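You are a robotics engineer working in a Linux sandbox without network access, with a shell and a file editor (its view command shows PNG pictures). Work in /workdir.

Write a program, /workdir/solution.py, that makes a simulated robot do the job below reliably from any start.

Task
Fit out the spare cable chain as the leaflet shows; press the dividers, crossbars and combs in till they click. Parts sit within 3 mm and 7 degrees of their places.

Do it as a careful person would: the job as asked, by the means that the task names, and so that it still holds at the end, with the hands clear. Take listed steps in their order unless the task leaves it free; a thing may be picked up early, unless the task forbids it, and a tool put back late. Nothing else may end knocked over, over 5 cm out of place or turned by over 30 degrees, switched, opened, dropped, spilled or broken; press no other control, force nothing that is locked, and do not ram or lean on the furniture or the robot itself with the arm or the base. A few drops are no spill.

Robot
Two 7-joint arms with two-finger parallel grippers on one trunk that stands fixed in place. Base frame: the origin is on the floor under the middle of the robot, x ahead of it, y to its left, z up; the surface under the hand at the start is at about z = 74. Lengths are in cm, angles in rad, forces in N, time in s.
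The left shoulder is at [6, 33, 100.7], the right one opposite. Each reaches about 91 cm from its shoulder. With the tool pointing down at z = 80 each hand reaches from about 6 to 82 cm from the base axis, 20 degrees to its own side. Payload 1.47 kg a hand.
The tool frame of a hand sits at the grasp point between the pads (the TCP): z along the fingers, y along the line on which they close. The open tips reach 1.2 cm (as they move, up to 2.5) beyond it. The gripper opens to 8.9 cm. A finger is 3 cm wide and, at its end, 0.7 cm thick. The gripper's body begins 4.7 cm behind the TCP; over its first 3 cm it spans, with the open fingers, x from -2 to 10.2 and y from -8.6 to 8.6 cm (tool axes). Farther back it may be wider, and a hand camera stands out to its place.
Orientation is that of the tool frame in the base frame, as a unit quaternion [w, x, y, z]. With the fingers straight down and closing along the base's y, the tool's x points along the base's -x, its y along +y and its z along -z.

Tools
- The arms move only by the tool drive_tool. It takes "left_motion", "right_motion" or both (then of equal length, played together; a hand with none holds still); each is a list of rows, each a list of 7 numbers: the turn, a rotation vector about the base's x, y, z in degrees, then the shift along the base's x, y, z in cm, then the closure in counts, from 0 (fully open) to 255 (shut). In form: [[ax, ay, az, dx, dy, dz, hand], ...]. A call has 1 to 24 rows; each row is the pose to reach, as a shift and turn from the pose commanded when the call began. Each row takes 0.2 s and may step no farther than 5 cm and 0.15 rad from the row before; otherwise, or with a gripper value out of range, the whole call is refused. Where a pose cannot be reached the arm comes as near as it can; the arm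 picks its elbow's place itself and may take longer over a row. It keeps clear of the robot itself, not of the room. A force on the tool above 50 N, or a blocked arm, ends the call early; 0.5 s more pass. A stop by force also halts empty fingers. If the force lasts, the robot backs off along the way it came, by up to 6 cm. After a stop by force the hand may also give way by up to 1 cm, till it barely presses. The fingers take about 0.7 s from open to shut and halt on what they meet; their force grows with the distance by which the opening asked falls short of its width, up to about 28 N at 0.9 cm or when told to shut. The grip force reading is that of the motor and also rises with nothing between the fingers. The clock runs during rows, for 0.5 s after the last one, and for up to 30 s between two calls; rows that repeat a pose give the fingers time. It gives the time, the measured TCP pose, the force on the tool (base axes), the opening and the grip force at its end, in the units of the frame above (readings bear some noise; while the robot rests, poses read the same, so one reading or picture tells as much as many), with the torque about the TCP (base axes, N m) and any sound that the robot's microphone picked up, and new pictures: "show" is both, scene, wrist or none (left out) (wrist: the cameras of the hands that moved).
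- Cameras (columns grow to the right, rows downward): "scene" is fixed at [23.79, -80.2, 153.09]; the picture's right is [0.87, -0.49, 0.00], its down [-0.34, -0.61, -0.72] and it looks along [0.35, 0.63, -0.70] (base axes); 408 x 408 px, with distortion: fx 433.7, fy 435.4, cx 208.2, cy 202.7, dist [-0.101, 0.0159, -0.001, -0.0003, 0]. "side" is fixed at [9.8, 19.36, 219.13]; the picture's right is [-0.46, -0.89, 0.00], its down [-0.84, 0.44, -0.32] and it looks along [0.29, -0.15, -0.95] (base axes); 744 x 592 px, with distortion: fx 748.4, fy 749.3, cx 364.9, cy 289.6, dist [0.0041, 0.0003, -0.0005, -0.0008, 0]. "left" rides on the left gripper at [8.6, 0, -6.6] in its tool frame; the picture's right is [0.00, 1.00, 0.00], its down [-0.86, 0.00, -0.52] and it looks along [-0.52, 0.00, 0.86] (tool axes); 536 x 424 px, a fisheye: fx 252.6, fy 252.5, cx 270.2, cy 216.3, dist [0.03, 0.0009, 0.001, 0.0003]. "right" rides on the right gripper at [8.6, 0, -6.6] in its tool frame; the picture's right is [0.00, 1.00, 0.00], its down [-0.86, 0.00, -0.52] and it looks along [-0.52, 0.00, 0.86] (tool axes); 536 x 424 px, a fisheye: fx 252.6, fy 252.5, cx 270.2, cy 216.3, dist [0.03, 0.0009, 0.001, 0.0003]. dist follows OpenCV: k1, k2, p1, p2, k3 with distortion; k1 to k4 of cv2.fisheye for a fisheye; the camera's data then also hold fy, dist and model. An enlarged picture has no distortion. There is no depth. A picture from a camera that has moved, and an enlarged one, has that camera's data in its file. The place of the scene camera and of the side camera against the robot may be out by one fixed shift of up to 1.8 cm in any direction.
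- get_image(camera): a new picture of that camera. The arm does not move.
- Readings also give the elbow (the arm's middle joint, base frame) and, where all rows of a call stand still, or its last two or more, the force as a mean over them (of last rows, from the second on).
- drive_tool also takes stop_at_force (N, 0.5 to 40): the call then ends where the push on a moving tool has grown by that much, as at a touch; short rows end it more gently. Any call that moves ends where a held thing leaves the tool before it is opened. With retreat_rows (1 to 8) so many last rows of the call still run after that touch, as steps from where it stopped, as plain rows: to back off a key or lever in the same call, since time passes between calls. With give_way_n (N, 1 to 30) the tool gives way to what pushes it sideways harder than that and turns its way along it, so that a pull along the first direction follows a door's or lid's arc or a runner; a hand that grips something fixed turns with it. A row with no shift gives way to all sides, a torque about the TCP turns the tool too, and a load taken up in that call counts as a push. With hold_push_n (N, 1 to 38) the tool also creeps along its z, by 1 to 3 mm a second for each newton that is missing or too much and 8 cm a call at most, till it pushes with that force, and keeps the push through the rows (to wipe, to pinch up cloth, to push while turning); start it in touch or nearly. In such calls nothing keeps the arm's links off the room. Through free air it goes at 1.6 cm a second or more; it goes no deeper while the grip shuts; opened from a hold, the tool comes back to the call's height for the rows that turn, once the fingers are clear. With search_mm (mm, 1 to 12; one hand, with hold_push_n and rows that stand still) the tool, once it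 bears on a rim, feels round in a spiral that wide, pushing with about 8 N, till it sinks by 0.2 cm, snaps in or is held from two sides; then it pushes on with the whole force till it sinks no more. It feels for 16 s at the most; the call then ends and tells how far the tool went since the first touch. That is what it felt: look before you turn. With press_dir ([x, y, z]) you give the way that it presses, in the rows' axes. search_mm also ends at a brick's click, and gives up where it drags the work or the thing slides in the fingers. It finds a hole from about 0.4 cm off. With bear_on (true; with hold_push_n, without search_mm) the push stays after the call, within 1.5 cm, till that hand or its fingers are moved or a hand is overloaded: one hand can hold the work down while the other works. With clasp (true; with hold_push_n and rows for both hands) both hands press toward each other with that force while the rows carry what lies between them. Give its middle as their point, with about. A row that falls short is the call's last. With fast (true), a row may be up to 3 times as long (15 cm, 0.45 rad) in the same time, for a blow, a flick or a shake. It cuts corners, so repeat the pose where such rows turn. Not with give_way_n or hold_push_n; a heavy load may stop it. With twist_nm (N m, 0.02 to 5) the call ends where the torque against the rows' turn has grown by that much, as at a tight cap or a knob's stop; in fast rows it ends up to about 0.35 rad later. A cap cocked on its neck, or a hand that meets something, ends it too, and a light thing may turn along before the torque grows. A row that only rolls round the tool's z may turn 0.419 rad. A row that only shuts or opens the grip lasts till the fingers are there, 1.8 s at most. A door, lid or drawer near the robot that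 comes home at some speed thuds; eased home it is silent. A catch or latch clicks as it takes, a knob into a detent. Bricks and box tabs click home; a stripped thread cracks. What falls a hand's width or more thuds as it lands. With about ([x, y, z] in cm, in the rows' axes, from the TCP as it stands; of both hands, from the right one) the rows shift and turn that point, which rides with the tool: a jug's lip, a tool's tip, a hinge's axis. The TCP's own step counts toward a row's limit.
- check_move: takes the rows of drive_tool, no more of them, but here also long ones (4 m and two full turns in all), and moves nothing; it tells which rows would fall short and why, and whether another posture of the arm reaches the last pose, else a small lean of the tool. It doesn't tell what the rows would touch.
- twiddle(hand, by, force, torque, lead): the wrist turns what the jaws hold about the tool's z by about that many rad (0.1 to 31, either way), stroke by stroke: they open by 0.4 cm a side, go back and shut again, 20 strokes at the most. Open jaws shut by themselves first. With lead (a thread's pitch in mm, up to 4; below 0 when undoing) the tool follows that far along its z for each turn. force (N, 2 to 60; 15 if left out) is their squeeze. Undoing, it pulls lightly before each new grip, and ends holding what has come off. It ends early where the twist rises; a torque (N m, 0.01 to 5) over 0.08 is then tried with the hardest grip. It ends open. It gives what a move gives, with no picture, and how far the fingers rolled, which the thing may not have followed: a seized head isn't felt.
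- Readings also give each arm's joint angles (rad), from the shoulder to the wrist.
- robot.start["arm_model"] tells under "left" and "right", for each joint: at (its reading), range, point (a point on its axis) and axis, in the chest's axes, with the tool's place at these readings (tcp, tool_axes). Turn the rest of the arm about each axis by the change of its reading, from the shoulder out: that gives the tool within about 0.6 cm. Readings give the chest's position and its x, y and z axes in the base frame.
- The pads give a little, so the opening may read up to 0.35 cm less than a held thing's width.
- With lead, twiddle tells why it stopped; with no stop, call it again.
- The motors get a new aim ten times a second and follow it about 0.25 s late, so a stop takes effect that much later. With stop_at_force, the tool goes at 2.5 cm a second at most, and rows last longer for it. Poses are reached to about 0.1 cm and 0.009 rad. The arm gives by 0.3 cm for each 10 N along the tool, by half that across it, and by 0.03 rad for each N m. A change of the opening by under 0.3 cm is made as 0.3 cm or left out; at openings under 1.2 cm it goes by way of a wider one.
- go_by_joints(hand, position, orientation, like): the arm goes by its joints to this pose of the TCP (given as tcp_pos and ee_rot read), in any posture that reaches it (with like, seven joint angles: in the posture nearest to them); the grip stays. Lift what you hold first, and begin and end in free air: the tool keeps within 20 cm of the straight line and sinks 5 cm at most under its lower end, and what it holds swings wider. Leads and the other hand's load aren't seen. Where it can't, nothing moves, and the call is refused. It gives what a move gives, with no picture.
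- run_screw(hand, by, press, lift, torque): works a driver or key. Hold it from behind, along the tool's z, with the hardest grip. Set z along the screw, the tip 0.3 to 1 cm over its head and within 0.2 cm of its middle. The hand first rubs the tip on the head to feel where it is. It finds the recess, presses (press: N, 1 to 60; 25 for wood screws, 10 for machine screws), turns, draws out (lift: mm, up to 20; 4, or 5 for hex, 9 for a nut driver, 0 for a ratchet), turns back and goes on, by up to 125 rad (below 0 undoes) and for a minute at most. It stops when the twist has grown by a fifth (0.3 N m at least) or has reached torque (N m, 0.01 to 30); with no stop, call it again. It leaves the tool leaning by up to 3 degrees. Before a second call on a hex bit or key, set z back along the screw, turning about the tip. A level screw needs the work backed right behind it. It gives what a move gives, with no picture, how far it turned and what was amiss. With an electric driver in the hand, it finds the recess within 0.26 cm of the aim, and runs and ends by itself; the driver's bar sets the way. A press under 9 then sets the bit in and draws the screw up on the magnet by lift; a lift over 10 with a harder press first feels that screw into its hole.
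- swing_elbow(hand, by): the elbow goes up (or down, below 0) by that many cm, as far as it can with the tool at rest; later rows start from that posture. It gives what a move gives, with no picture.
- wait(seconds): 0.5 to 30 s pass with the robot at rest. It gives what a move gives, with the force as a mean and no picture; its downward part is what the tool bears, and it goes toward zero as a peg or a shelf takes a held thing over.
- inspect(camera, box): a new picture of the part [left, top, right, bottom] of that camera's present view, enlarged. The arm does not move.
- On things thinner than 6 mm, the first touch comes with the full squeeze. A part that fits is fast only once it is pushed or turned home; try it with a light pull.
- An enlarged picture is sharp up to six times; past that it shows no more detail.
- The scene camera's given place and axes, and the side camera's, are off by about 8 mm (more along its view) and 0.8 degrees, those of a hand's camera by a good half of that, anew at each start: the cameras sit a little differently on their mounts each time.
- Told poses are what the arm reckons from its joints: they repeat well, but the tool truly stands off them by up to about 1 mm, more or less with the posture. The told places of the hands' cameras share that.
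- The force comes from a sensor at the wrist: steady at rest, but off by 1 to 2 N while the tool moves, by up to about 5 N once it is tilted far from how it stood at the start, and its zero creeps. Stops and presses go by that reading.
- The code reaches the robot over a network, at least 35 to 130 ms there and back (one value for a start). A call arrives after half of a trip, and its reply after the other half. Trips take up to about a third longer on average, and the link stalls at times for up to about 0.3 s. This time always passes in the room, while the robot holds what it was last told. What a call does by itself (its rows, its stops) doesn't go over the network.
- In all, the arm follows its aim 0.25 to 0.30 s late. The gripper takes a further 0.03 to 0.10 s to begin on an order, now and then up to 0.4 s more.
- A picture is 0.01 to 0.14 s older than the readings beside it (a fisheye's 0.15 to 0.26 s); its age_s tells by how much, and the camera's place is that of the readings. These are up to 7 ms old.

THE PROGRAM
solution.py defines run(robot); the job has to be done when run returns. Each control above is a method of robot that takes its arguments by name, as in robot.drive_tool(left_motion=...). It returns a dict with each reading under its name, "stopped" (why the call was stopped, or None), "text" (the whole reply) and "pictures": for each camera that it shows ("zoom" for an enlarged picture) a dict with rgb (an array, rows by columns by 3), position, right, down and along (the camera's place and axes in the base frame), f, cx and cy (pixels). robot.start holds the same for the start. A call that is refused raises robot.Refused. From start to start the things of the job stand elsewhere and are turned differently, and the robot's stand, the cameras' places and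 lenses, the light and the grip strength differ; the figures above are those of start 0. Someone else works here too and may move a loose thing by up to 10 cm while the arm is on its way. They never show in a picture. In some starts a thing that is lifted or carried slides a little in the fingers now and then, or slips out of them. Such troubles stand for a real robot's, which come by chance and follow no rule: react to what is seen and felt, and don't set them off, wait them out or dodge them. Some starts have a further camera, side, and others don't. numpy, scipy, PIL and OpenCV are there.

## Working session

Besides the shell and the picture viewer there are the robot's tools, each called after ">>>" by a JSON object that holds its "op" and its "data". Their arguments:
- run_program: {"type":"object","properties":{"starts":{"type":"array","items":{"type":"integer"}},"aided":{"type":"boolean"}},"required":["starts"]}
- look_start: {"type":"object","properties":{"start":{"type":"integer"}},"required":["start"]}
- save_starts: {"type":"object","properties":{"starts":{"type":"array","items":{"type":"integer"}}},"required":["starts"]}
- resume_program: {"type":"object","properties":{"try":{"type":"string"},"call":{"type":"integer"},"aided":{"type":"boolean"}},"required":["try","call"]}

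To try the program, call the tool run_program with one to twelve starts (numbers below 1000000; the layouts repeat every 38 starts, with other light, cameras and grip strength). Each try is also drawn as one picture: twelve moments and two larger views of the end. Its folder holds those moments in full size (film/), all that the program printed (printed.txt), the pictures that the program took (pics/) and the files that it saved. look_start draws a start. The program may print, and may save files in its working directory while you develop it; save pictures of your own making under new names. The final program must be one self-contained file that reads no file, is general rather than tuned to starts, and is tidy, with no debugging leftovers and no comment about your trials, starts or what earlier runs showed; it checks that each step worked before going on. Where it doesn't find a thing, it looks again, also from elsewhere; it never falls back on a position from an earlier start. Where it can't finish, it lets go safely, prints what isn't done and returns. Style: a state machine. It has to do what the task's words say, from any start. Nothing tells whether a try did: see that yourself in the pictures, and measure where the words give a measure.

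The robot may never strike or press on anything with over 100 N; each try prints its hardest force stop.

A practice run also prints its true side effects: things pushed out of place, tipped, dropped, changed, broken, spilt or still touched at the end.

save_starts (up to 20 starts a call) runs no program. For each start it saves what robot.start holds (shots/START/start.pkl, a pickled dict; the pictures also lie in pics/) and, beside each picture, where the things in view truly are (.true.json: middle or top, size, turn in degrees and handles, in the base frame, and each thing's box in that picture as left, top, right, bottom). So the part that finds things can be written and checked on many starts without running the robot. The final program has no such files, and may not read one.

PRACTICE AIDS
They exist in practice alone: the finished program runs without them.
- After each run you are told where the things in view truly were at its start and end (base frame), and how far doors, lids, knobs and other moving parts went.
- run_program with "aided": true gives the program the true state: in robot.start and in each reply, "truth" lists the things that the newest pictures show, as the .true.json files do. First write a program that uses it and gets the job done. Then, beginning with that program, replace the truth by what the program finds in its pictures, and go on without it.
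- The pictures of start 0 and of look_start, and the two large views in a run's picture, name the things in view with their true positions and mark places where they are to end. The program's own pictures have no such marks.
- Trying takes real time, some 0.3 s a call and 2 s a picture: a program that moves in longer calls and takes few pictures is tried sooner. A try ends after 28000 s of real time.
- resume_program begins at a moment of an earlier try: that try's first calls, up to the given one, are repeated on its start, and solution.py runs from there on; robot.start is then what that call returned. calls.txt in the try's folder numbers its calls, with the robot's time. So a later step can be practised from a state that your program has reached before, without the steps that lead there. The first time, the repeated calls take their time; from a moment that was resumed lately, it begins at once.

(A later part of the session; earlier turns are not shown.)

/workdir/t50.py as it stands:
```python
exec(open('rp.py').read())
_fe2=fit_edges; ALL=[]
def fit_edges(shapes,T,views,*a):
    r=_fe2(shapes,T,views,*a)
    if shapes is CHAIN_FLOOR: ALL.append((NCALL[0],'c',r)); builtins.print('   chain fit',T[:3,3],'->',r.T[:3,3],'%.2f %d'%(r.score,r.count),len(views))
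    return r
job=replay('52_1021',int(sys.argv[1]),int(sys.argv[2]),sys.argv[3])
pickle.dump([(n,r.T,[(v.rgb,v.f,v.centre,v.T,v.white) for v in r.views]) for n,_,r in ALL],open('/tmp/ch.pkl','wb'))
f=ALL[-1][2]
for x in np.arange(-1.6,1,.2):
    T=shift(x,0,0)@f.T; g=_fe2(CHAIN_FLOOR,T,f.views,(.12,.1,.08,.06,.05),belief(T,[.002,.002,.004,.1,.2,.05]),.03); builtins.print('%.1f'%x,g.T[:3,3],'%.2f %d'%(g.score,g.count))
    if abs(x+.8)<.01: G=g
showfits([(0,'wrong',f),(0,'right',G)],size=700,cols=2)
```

View /workdir/v/a.png

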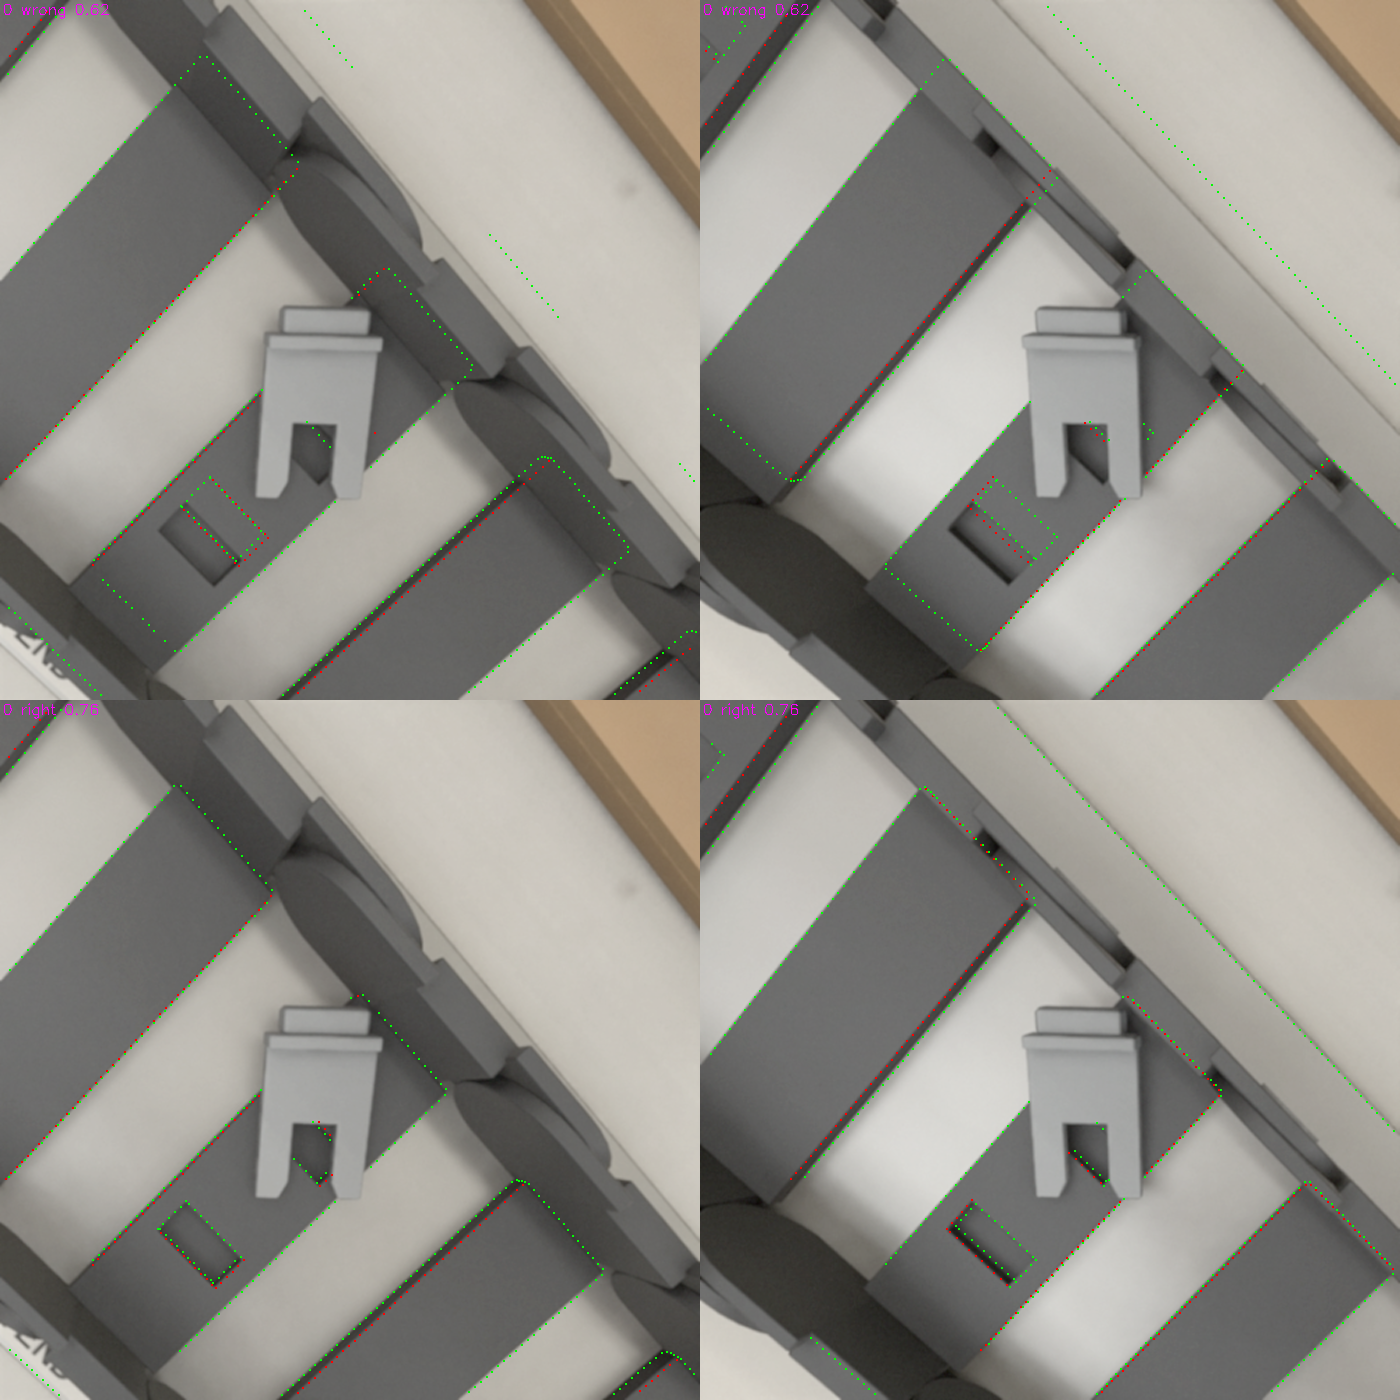

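```bash
cd /workdir && python t50.py 24 80 survey 2>&1 | grep -v "^#" | cut -c1-150 | head -8; for d in runs/0{39,46,47,48,49,51,52}_*; do echo -n "$(basename $d | sed 's/start//') $(grep -m1 '  update' $d/log.txt | cut -c15-20) $(grep refit_chain $d/log.txt | tail -1 | sed 's/.*now \[//' | cut -c1-5) | "; done
```

```text
== survey  call 24 cpu 0 setbacks 0
   chain fit [61.06  5.56 74.  ] -> [61.17  4.96 74.01] 0.51 1975 6
   chain fit [62.06  5.56 74.  ] -> [62.35  4.95 74.  ] 0.51 1963 6
   chain fit [63.06  5.56 74.  ] -> [63.2   4.95 74.  ] 0.49 1973 6
    update ('[62.35  4.95 74.  ] r[ 0.   0.  -0.1]', 16, 'leafl [93.7  4.3 74. ] 0.00 | divid [ 63.7 -27.   74. ] 0.00 | comb  [76.2  5.1 74. ] 0.00 |
== choose  call 73 cpu 15 setbacks 0
== locate comb call 73 cpu 15 setbacks 0
end of tape
039_100 61.91  61.56 | 039_101 61.31  61.35 | 039_102 61.37  61.47 | 039_103 61.5 - 61.41 | 039_104 56.59  56.57 | 039_105 56.41  56.46 | 039_106 56.49  56.6  | 039_107 56.53  56.52 | 039_108 56.44  56.54 | 039_109 61.39  61.37 | 039_110 61.37  61.53 | 039_111 ne, 0, 61.48 | 046_112 56.45  56.48 | 046_113 56.48  56.59 | 046_114 61.21  61.51 | 046_115 56.52  56.5  | 046_116 61.42  61.5  | 046_117 56.46  56.48 | 046_118 56.47  56.45 | 046_119 61.36  61.52 | 046_120 56.63  56.54 | 046_121 56.43  56.47 | 046_122 56.48  56.48 | 046_123 56.45  56.54 | 047_124 56.49  56.49 | 047_125 56.41  56.42 | 047_126 62.38  62.4  | 047_127 56.41  56.41 | 047_128 56.47  56.47 | 047_129 61.3   61.36 | 047_130 56.71  56.56 | 047_131 61.42  61.44 | 047_132 61.35  61.5  | 047_133  56.45 56.48 | 047_134 61.24  61.51 | 047_135 61.67  61.52 | 048_126 61.34  61.47 | 048_131 61.41  61.45 | 048_136 56.72  56.52 | 048_137 56.48  56.46 | 048_138 61.44  61.46 | 048_139 61.22  61.42 | 048_140 61.44  61.48 | 048_141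 61.81  61.49 | 048_142 56.62  56.5  | 048_143 56.49  56.44 | 048_144 56.44  56.47 | 048_145 56.43  56.48 | 049_145 56.48  56.47 | 049_146 56.45  56.47 | 049_147 61.55  61.5  | 049_148 61.42  61.48 | 049_149 61.37  61.4  | 049_150 56.69  56.52 | 049_151 56.43  56.46 | 049_152 61.37  61.44 | 049_153 56.58  56.46 | 049_154 61.25  61.34 | 049_155 56.69  56.52 | 049_156 56.44  56.49 | 051_1009 61.27  61.49 | 051_1011 56.6   56.5  | 052_1019 56.43  56.46 | 052_1020 56.4   56.49 | 052_1021 62.35  62.33 | 052_1022 61.4   61.46 | 052_1023 61.39  61.49 | 052_1024 56.43  56.49 | 052_1025 56.5   56.49 | 052_1026 61.39  61.45 | 052_1027 56.54  56.52 | 052_1028 61.45  61.45 | 052_1029 56.47  56.5  | 052_1030 56.36  56.53 | 
```

```bash
cd /workdir && wc -l src/*.py && cat src/e_world.py
```

```text
    98 src/a_base.py
   151 src/b_shape.py
   133 src/c_models.py
   378 src/d_view.py
   417 src/e_world.py
   305 src/f_arm.py
   568 src/g_plan.py
   530 src/h_job.py
  2580 total


# ---------------------------------------------------------------------------
# What stands and lies on the table
# ---------------------------------------------------------------------------
TABLE = 74.0
AREA = np.array([[15.0, -66.0], [102.0, 68.0]])     # corners of a field that holds the table's top
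PLANAR = [0.002, 0.002, 0.2, 1.5, 1.5, 0.05]        # play of a thing that stands on it
PATCH_CELL = 0.25
LEVELS = (1.2, 3.0, 5.8)                            # heights over the table at which parts are looked for


class Kind:
    """A sort of thing. rests: the ways in which it lies on a flat top."""

    def __init__(self, name, shape, colour, count, rests=()):
        self.name, self.shape, self.colour, self.count, self.rests = name, shape, colour, count, rests


DIVIDERS = Kind("divider", DIVIDER, "grey", 4, [turn(X, 97), turn(Y, 90)])
SHELVES = Kind("shelf", SHELF, "yellow", 2, [np.eye(4)])
CROSSBARS = Kind("crossbar", CROSSBAR, "blue", 5, [np.eye(4), turn(Y, 180), turn(Y, 90)])
COMBS = Kind("comb", COMB, "orange", 2, [turn(Y, 90)])
PARTS = (SHELVES, COMBS, CROSSBARS, DIVIDERS)
FIXTURES = (Kind("leaflet", LEAFLET, None, 1), Kind("divider holder", DIVIDER_HOLDER, "wood", 1),
            Kind("comb holder", COMB_HOLDER, "wood", 1))


class Thing:
    def __init__(self, kind, T):
        self.kind, self.shape, self.T = kind, kind.shape, T
        self.seat = None        # once it is fitted
        self.shaken = False     # whether it may have come loose since
        self.clipped = False    # whether it has to be pulled out of its clips
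        self.setbacks = 0
        self.lays = 0           # how often it has been laid aside
        self.misses = []        # the tool poses with which it could not be picked up
        self.jams = []          # the ways in which it could not be shoved

    @property
    def place(self):
        return self.T[:3, 3]


class Relief:
    """A height map of some bodies on the table."""
    CELL = 0.15

    def __init__(self, bodies, floor=TABLE):
        self.heights = np.full(np.ceil((AREA[1] - AREA[0]) / self.CELL).astype(int)[::-1], floor, np.float32)
        self.grown = {0: self.heights}
        for shape, T in bodies:
            for corners, faces in zip(shape.solids, shape.faces):
                tops = faces @ inverse(T)
                tops = tops[tops[:, 2] > 0.1]
                tops = -tops / tops[:, 2:3]
                corners = apply(T, corners)
                slopes = np.c_[tops[:, :2] * self.CELL, tops[:, :2] @ AREA[0] + tops[:, 3]]
                paint(self.heights, (corners[:, :2] - AREA[0]) / self.CELL,
                      np.vstack([slopes, [0, 0, corners[:, 2].max()]]))

    def clearance(self, points, margin=0.0):
        """How high the points lie over whatever is within margin of them sideways (below 0: pared by that much)."""
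        cells = round(margin / self.CELL)
        if cells not in self.grown:
            disc = cv2.getStructuringElement(cv2.MORPH_ELLIPSE, (2 * abs(cells) + 1,) * 2)
            self.grown[cells] = (cv2.dilate if cells > 0 else cv2.erode)(self.heights, disc)
        rows, columns = self.heights.shape
        u, v = (np.clip((points[..., k] - (AREA[0, k] - self.CELL / 2)) / self.CELL, 0, n - 1).astype(np.int32)
                for k, n in ((0, columns), (1, rows)))
        return points[..., 2] - self.grown[cells].take(v * columns + u)

    def settled(self, shape, poses):
        """The poses, raised or lowered till the shape rests on the relief."""
        poses = poses.copy()
        poses[:, 2, 3] -= self.clearance(apply(poses, shape.skin(shape.radius / 3))).min(1)
        return poses

    def rested(self, shape, T):
        """The pose, tipped and lowered till the shape bears on three points round its centre of mass."""
        points, middle = apply(T, shape.skin(shape.radius / 14)), apply(T, shape.middle)
        sunk = -self.clearance(points, -0.15)
        planes = ConvexHull(np.c_[(points - middle)[:, :2], sunk][sunk < 0.6], qhull_options="QJ").equations
        planes = planes[planes[:, 2] > 0.1]
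        x, y, _, lift = -(planes / planes[:, 2:3])[np.argmax(planes[:, 3] / planes[:, 2])]
        return shift(middle + lift * Z) @ twist([y, -x, 0, 0, 0, 0]) @ shift(-middle) @ T


def patches(views, colour, height, least):
    """The patches of a colour in the plane at that height, as arrays of points, the largest first."""
    xs, ys = (np.arange(a, b, PATCH_CELL) for a, b in AREA.T)
    grid = np.stack(np.broadcast_arrays(xs[:, None], ys, height), -1)
    tinted, seen = np.zeros((2, *grid.shape[:2]))
    for view in views:
        reach = view.on_plane(box((0, view.size[0]), (0, view.size[1]), 0)[:, :2], height)[:, :2]
        low, high = np.maximum(([reach.min(0), reach.max(0)] - AREA[0]) / PATCH_CELL, 0).astype(int)
        part = np.s_[low[0]:high[0], low[1]:high[1]]
        if grid[part].size:
            shown = view.shows(grid[part])
            tinted[part] += shown * sample(view.tint(colour), view.project(grid[part]))
            seen[part] += shown
    mask = cv2.morphologyEx((tinted > 0.4 * seen + 0.01).astype(np.uint8), cv2.MORPH_OPEN, np.ones((2, 2), np.uint8))
    count, labels = cv2.connectedComponents(cv2.dilate(mask, np.ones((3, 3), np.uint8)))
    labels *= mask
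    sizes = np.bincount(labels.ravel(), minlength=count) * PATCH_CELL ** 2
    return [grid[labels == k] for k in 1 + np.argsort(-sizes[1:]) if sizes[k] >= least]


def rectangle(points, sides):
    """The pose of the rectangle (sides along its x and y) that covers most of the points, and their area."""
    best = (0, None)
    size = np.round(np.array(sides) / PATCH_CELL).astype(int)
    for T in turn(Z, np.arange(-90, 90, 2.0)):
        flat = (points @ T[:3, :3])[:, :2]
        low = flat.min(0)
        bins = [np.arange(a, b + 2 * PATCH_CELL, PATCH_CELL) for a, b in zip(low, flat.max(0))]
        counts = np.histogram2d(*flat.T, bins)[0].astype(np.float32)
        covered = cv2.boxFilter(counts, -1, size[::-1].tolist(), normalize=False, borderType=cv2.BORDER_CONSTANT)
        if covered.max() > best[0]:
            middle = np.argwhere(covered >= 0.998 * covered.max()).mean(0)
            best = covered.max(), T @ shift(low + (middle + 0.25) * PATCH_CELL, 0)
    return best[1], best[0] * PATCH_CELL ** 2


class World:
    def __init__(self):
        self.chain = self.anchor = None     # the chain's pose: as the latest close view shows it, and on average
        self.doubt = 0.3                    # how far that average may be out across the chain
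        self.things = []
        self.vanished = []                  # the parts that a close look did not find again

    def of(self, kind):
        return [thing for thing in self.things if thing.kind is kind]

    def loose(self):
        return [thing for thing in self.things if thing.kind in PARTS and thing.seat is None]

    def missing(self):
        return self.chain is None or any(len(self.of(kind)) < kind.count for kind in PARTS + FIXTURES)

    def strays(self):
        """The loose parts that lie in or on the chain."""
        return [thing for thing in self.loose() if
                (np.abs(apply(inverse(self.chain) @ thing.T, thing.shape.skin(1.0))[:, :2]) < [5.2, 20.5]).all(1).any()]

    def burdens(self, thing):
        """The loose parts that lie on top of this one."""
        own = Relief([(thing.shape, thing.T)], TABLE - 9)
        return [other for other in self.loose() if other is not thing and other.place[2] > thing.place[2]
                and (own.clearance(apply(other.T, other.shape.skin(0.4))) < 8).mean() > 0.04]

    def cover(self, thing):
        """The fitted crossbar that is most in the way of a part in the chain, or None."""
        bars = [bar for bar in self.of(CROSSBARS) if bar.seat is not None and thing in self.strays()
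                and abs(apply(inverse(bar.T), thing.place)[0]) < 0.8 * PITCH and bar.place[2] > thing.place[2]]
        return min(bars, key=lambda bar: np.linalg.norm(bar.place - thing.place), default=None)

    def crowding(self, thing):
        """How high, on average, the things round a part stand over the table."""
        points = apply(thing.T, thing.shape.skin(1.0))
        return (points[:, 2] - self.relief(thing).clearance(points, 2.4)).mean() - TABLE

    def bodies(self, skip=None, near=None, within=0.0):
        found = [(thing.shape, thing.T) for thing in self.things if thing is not skip]
        if self.chain is not None:
            found += [(CHAIN_FLOOR, self.chain), (CHAIN_WALLS, self.chain)]
        return [(shape, T) for shape, T in found
                if near is None or np.linalg.norm(T[:3, 3] - near) < shape.radius + within]

    def relief(self, skip=None):
        return Relief(self.bodies(skip))

    def leeway(self, points):
        """For each row of points, how far they keep from the leaflet's stand, which a mere brush would upset."""
        least = np.full(len(points), np.inf)
        for stand in self.of(FIXTURES[0]):
            least = STAND.distance(apply(inverse(stand.T), points.reshape(-1, 3))).reshape(points.shape[:2]).min(1)
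        return least

    def best_views(self, views, shape, T, scale, count, skip=None, slack=1.5):
        """Cuts of the views that show most of the shape at T."""
        points = apply(T, shape.skin(shape.radius / 3))
        blockers = self.bodies(skip, T[:3, 3], shape.radius + 12)
        rated = []
        for view in sorted(views, key=lambda v: -v.holds(v.project(points)).mean())[:count + 3]:
            cut = view.cut(T[:3, 3], shape.radius + slack, scale, blockers)
            if cut:
                share = cut.shows(points, 0.5).mean()
                rated.append((share, share * view.scale(T[:3, 3]) ** 0.5 * unit(view.eye - T[:3, 3])[2], cut))
        return [cut for share, _, cut in sorted(rated, key=lambda r: -r[1]) if share > 0.2][:count]

    def update(self, views):
        """Check what is known against views of (part of) the table, and look for what is missing."""
        if self.chain is None and not self.find_chain(views):
            return
        self.things = [thing for thing in self.things if thing.seat is not None or self.confirm(thing, views)]
        for kind in FIXTURES:
            if not self.of(kind):
                self.find_fixture(kind, views)
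        for least, level, kind in itertools.product((0.7, 0.5), LEVELS, PARTS):
            while len(self.of(kind)) < kind.count and self.find_parts(kind, views, level, least):
                pass

    def confirm(self, thing, views):
        """Whether the thing may still be where it was."""
        shape = thing.shape
        cuts = self.best_views(views, shape, thing.T, 14, 2, thing)
        points = apply(thing.T, shape.skin(shape.radius / 3))
        if not cuts or cuts[0].shows(points, 0.5).mean() < 0.6:
            return True
        spread = [0.1] * 3 + [0.3] * 3 if thing.kind.rests else PLANAR
        fit = fit_edges(shape, thing.T, cuts, (0.4, 0.25, 0.15, 0.1), belief(thing.T, spread), 0.1)
        if fit.score > 0.5 and apart(shape, fit.T, thing.T) > 0.4:
            thing.T = fit.T
        return fit.score > 0.5

    def verify(self, thing, T, view, spread):
        """The fit of a thing in one close view, within about the spread (base axes) of T; None if
        the view shows too little of it."""
        cut = view.cut(T[:3, 3], thing.shape.radius + 1.5, 40, self.bodies(thing, T[:3, 3], 15))
        if not cut or cut.shows(apply(T, thing.shape.skin(thing.shape.radius / 5)), 0.5).mean() < 0.3:
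            return None
        T = best_shift(thing.shape, T, [cut], spread, 0.06)
        fit = fit_edges(thing.shape, T, [cut], (0.15, 0.12, 0.08, 0.06, 0.05), belief(T, [0.03] * 3 + list(spread)))
        fit.score = 0.8 * fit.score + 0.2 * colour_merit(thing.shape, fit.T, cut, cut.tint(thing.kind.colour))
        return fit

    def relocate(self, thing, views):
        """Refine a loose part's pose, and what stands near it, on close views; if it has been moved, look
        for it on the patches of its colour round about. Tells whether it is there."""
        shape, kind = thing.shape, thing.kind
        if (np.abs(apply(inverse(self.chain), thing.place)[:2]) < [11, 25]).all():
            self.refit_chain(views, thing.place, None)
        ground, best = Ground(self, thing), Fit(thing.T, 0.0, 0)

        def refine(guess):
            nonlocal best
            cuts = self.best_views(views, shape, guess, 30, 2, thing)
            if cuts and all(apart(shape, guess, other.T) > 1 for other in self.of(kind) if other is not thing):
                fit = ground.fit(kind, guess, cuts, [cut.tint(kind.colour) for cut in cuts])
                best = fit if fit.score > best.score else best

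        def seek(patch):
            fresh = self.fit_patch(kind, patch, views, ground, thing)
            if fresh:
                refine(fresh.T)

        refine(thing.T)
        seek(apply(thing.T, shape.skin(0.5)))
        if best.score < 0.65 or apart(shape, best.T, thing.T) > 0.5:
            for level in LEVELS:
                for patch in self.unexplained(kind, views, level, thing):
                    if np.linalg.norm(patch.mean(0) - thing.place) < 13 and best.score < 0.85:
                        seek(patch)
                if best.score >= 0.65:
                    break
            seek(apply(best.T, shape.skin(0.5)))
        if best.score > 0.5:
            thing.T = face_up(shape, best.T, self.best_views(views, shape, best.T, 30, 2, thing))
        return best.score > 0.5

    def refit_chain(self, views, place, skip):
        """Refine the chain's pose on what close views show of it round a place."""
        blockers = [body for body in self.bodies(skip, place, 20) if body[0] is not CHAIN_FLOOR]
        cuts = list(filter(None, (view.cut(place, 10, 30, blockers) for view in views)))

        def fit_within(x, y):
            start = best_shift(CHAIN_FLOOR, self.anchor, cuts, [x, y, 0.08], 0.07)
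            return fit_edges(CHAIN_FLOOR, start, cuts, (0.12, 0.1, 0.08, 0.06, 0.05),
                             belief(self.anchor, [0.002, 0.002, 0.004, 0.6 * x, 0.8 * y, 0.05]), 0.03 * (len(cuts) > 1))

        fit = fit_within(self.doubt, 0.25)
        if fit.score < 0.55 and fit.count > 150:
            wider = fit_within(0.75, 0.75)
            if wider.score > max(fit.score + 0.1, 0.48):
                fit, self.anchor = wider, pose(self.anchor[:3, :3], [*wider.T[:2, 3], TABLE])
        good = fit.score > 0.35 and fit.count > 60
        if good:
            self.chain, self.doubt = fit.T, max(0.85 * self.doubt, 0.07)
            self.anchor = shift(self.doubt * 2 * (fit.T - self.anchor)[:2, 3], 0) @ self.anchor
            for thing in self.things:
                if thing.seat is not None:
                    thing.T = self.chain @ thing.seat
        return good

    def find_chain(self, views):
        fits = []
        for patch in patches([view.reduced(0.4) for view in views], "black", TABLE + 2.5, 150):
            guess, area = rectangle(patch, (11.6, 40.7))
            if area > 0.6 * len(patch) * PATCH_CELL ** 2 and guess[0, 3] > AREA[0, 0] + 15:
                guess = shift(0, 0, TABLE) @ guess
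                cuts = self.best_views(views, CHAIN_FLOOR, guess, 12, 6)
                for start in guess @ pose(pos=[[-1, 0, 0], [0, 0, 0], [1, 0, 0]]):
                    walled = [cut.reduced(1, [(CHAIN_WALLS, start)]) for cut in cuts]
                    fits.append(fit_edges(CHAIN_FLOOR, start, walled, (1.2, 0.8, 0.5, 0.3, 0.15, 0.1),
                                          belief(start, PLANAR), 0.05))
        fit = max(fits, key=lambda f: f.score, default=None)
        if fit and fit.score > 0.35:
            self.chain = self.anchor = pose(fit.T[:3, :3], [*fit.T[:2, 3], TABLE])
        return self.chain is not None

    def find_fixture(self, kind, views):
        shape, guesses = kind.shape, []
        if kind.colour:
            sides = np.ptp(shape.corners, axis=0)[:2]
            small = [view.reduced(0.4, self.bodies()) for view in views]
            for patch in patches(small, kind.colour, TABLE + 1.3, 0.5 * sides.prod()):
                T, area = rectangle(patch, sides)
                if area > 0.55 * sides.prod():
                    guesses += list(shift(0, 0, TABLE) @ T @ shape.alike)
        else:
            spots = [[x, y, TABLE] for x in np.arange(80, 102, 1.5) for y in np.arange(-30, 35, 2.0)]
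            grid = (pose(pos=spots)[:, None] @ turn(Z, np.arange(-21, 22, 3.0))).reshape(-1, 4, 4)
            cuts = self.best_views(views, shape, shift(np.mean(spots, 0)), 3, 6, slack=15)
            guesses = search(shape, grid, cuts, PLANAR, None, 60, 3, 4.0) if cuts else []
        fits = [fit_edges(shape, T, self.best_views(views, shape, T, 10, 4), (0.8, 0.5, 0.3, 0.15, 0.1),
                          belief(T, PLANAR), 0.3) for T in guesses]
        fit = max(fits, key=lambda f: f.score, default=None)
        if fit and fit.score > (0.3 if kind.colour else 0.45):
            self.things.append(Thing(kind, fit.T))

    def unexplained(self, kind, views, level, skip=None):
        """The patches of a part's colour, at that level, that none of the known parts accounts for."""
        level += kind is SHELVES
        screens = [body for body in self.bodies() if body[0] in (LEAFLET, CHAIN_WALLS)]
        small = [view.reduced(0.5, screens) for view in views]
        taken = Relief([(thing.shape, thing.T) for thing in self.of(kind) if thing is not skip], TABLE - 1)
        smallest = 0.1 * kind.shape.radius ** 2
        rest = [patch[taken.clearance(patch, 0.9) > level + 0.5]
                for patch in patches(small, kind.colour, TABLE + level, smallest)[:kind.count + 8]]
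        return [patch for patch in rest if len(patch) * PATCH_CELL ** 2 > smallest]

    def find_parts(self, kind, views, level, least):
        """Fit the part to the unexplained patches of its colour, and keep the fits that score at least
        that much, or more where one has vanished before. Tells whether there were any."""
        ground, known = Ground(self), len(self.things)
        fits = [self.fit_patch(kind, patch, views, ground) for patch in self.unexplained(kind, views, level)]
        for fit in sorted(filter(None, fits), key=lambda f: -f.score):
            free = all(apart(kind.shape, fit.T, other.T) > 1.5 for other in self.of(kind))
            doubt = sum(0.1 for other in self.vanished if other.kind is kind and gap(other.T, fit.T)[0] < 3)
            if fit.score > min(least + doubt, 0.7) and free and len(self.of(kind)) < kind.count:
                self.things.append(Thing(kind, fit.T))
        return len(self.things) > known

    def fit_patch(self, kind, patch, views, ground, skip=None):
        """The likeliest pose of a part on a patch: lying flat if that fits well, else leaning."""
        shape, middle = kind.shape, patch.mean(0)
        doubt = 0.15 + 0.5 * max(0.0, shape.radius - np.linalg.norm(patch - middle, axis=1).max())
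        cuts = self.best_views(views, shape, shift(middle), 14, 3, skip, np.ptp(patch, axis=0).max() / 4 + doubt)
        if not cuts:
            return None
        tints = [cut.tint(kind.colour) for cut in cuts]
        rounds = [(np.repeat(turn(Z, np.arange(0, 360, 6.0)) @ rest, 30, 0), ground.fixed, 60) for rest in kind.rests]
        rounds.append((pose(Rotation.random(8000, RANDOM).as_matrix()), ground.whole, 200))
        best = None
        for turns, relief, keep in rounds:
            spots = middle + (patch[RANDOM.choice(len(patch), len(turns))] - middle) * RANDOM.random((len(turns), 1))
            guesses = relief.settled(shape, pose(pos=RANDOM.normal(spots, doubt)) @ turns)
            for guess in search(shape, guesses, cuts[:2], [0.3] * 3 + [0.5] * 3, tints[:2], keep, 3, 1.5):
                fit = ground.fit(kind, guess, cuts, tints)
                best = fit if best is None or fit.score > best.score else best
            if best.score > 0.8:
                break
        return best


class Ground:
    """What a loose part may rest on: the fixtures, or these and the other parts."""

    def __init__(self, world, skip=None):
        loose = [thing.shape for thing in world.things if thing.kind in PARTS]
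        self.fixed = Relief([body for body in world.bodies() if body[0] not in loose])
        self.whole = world.relief(skip)

    def unrest(self, shape, T):
        """By how much (cm) the shape at T sinks into the fixtures, or lacks support round its centre of mass."""
        points = apply(T, shape.skin(shape.radius / 8))
        ways = turn(Z, np.arange(0, 360, 30.0))[:, :3, 0]
        beyond = (points - apply(T, shape.middle)) @ ways.T > -0.1
        lacking = np.where(beyond, self.whole.clearance(points, 0.15)[:, None], 9).min(0).max()
        return max(lacking - 0.15, -np.percentile(self.fixed.clearance(points), 4) - 0.15, 0)

    def fit(self, kind, guess, cuts, tints):
        """Refine a loose part's pose, both free and laid flat, and rate how well it fits and rests."""
        shape = kind.shape
        reaches = np.geomspace(0.35, 1.8 / max(cut.scale(guess[:3, 3]) for cut in cuts), 5)
        points = apply(guess, shape.skin(shape.radius / 3))
        level_ground = np.ptp(points[:, 2] - self.whole.clearance(points, 0.3)) < 0.1
        priors = [(belief(guess, [0.15] * 3 + [0.3] * 3), 0.15 if level_ground else 0.03)]
        for rank, rest in enumerate(kind.rests):
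            ups = (rest @ shape.alike)[:, 2, :3] @ guess[:3, :3].T
            up = ups[ups[:, 2].argmax()]
            if angle(up, Z) < 35:
                level = turn(np.cross(up, Z), angle(up, Z))[:3, :3]
                flat = self.fixed.settled(shape, pose(level @ guess[:3, :3], guess[:3, 3])[None])[0]
                priors.append((belief(flat, [0.005, 0.005, 0.2, 0.5, 0.5, 0.05]), 0.05 * (rank > 0)))

        def rated(prior, odds):
            fit = fit_edges(shape, prior[0], cuts, reaches, prior, 0.05)
            colour = np.mean([colour_merit(shape, fit.T, cut, tint) for cut, tint in zip(cuts, tints)])
            fit.score = 0.7 * fit.score + 0.3 * colour - 0.25 * min(self.unrest(shape, fit.T), 1) - odds
            return fit

        fits = [rated(*prior) for prior in priors]
        if not level_ground and fits[0].score > 0.45 and self.unrest(shape, fits[0].T) < 0.3:
            T = fits[0].T
            for _ in range(2):
                resting = self.fixed.rested(shape, T)
                if apart(shape, resting, T) > 0.7:
                    break
                fits.append(rated(belief(resting, [0.01, 0.01, 0.2, 0.5, 0.5, 0.02]), 0))
                T = fits[-1].T
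            fits[0].score -= 0.06 * any(apart(shape, fits[0].T, fit.T) < 0.5 for fit in fits[1:])
        best = max(fits, key=lambda f: f.score)
        heights = np.append(self.fixed.clearance(apply(best.T, shape.skin(shape.radius / 8)), -0.15), 0)
        best.T = shift(0, 0, max(-np.percentile(heights[heights > -0.5], 4) - 0.04, 0)) @ best.T
        return best
```

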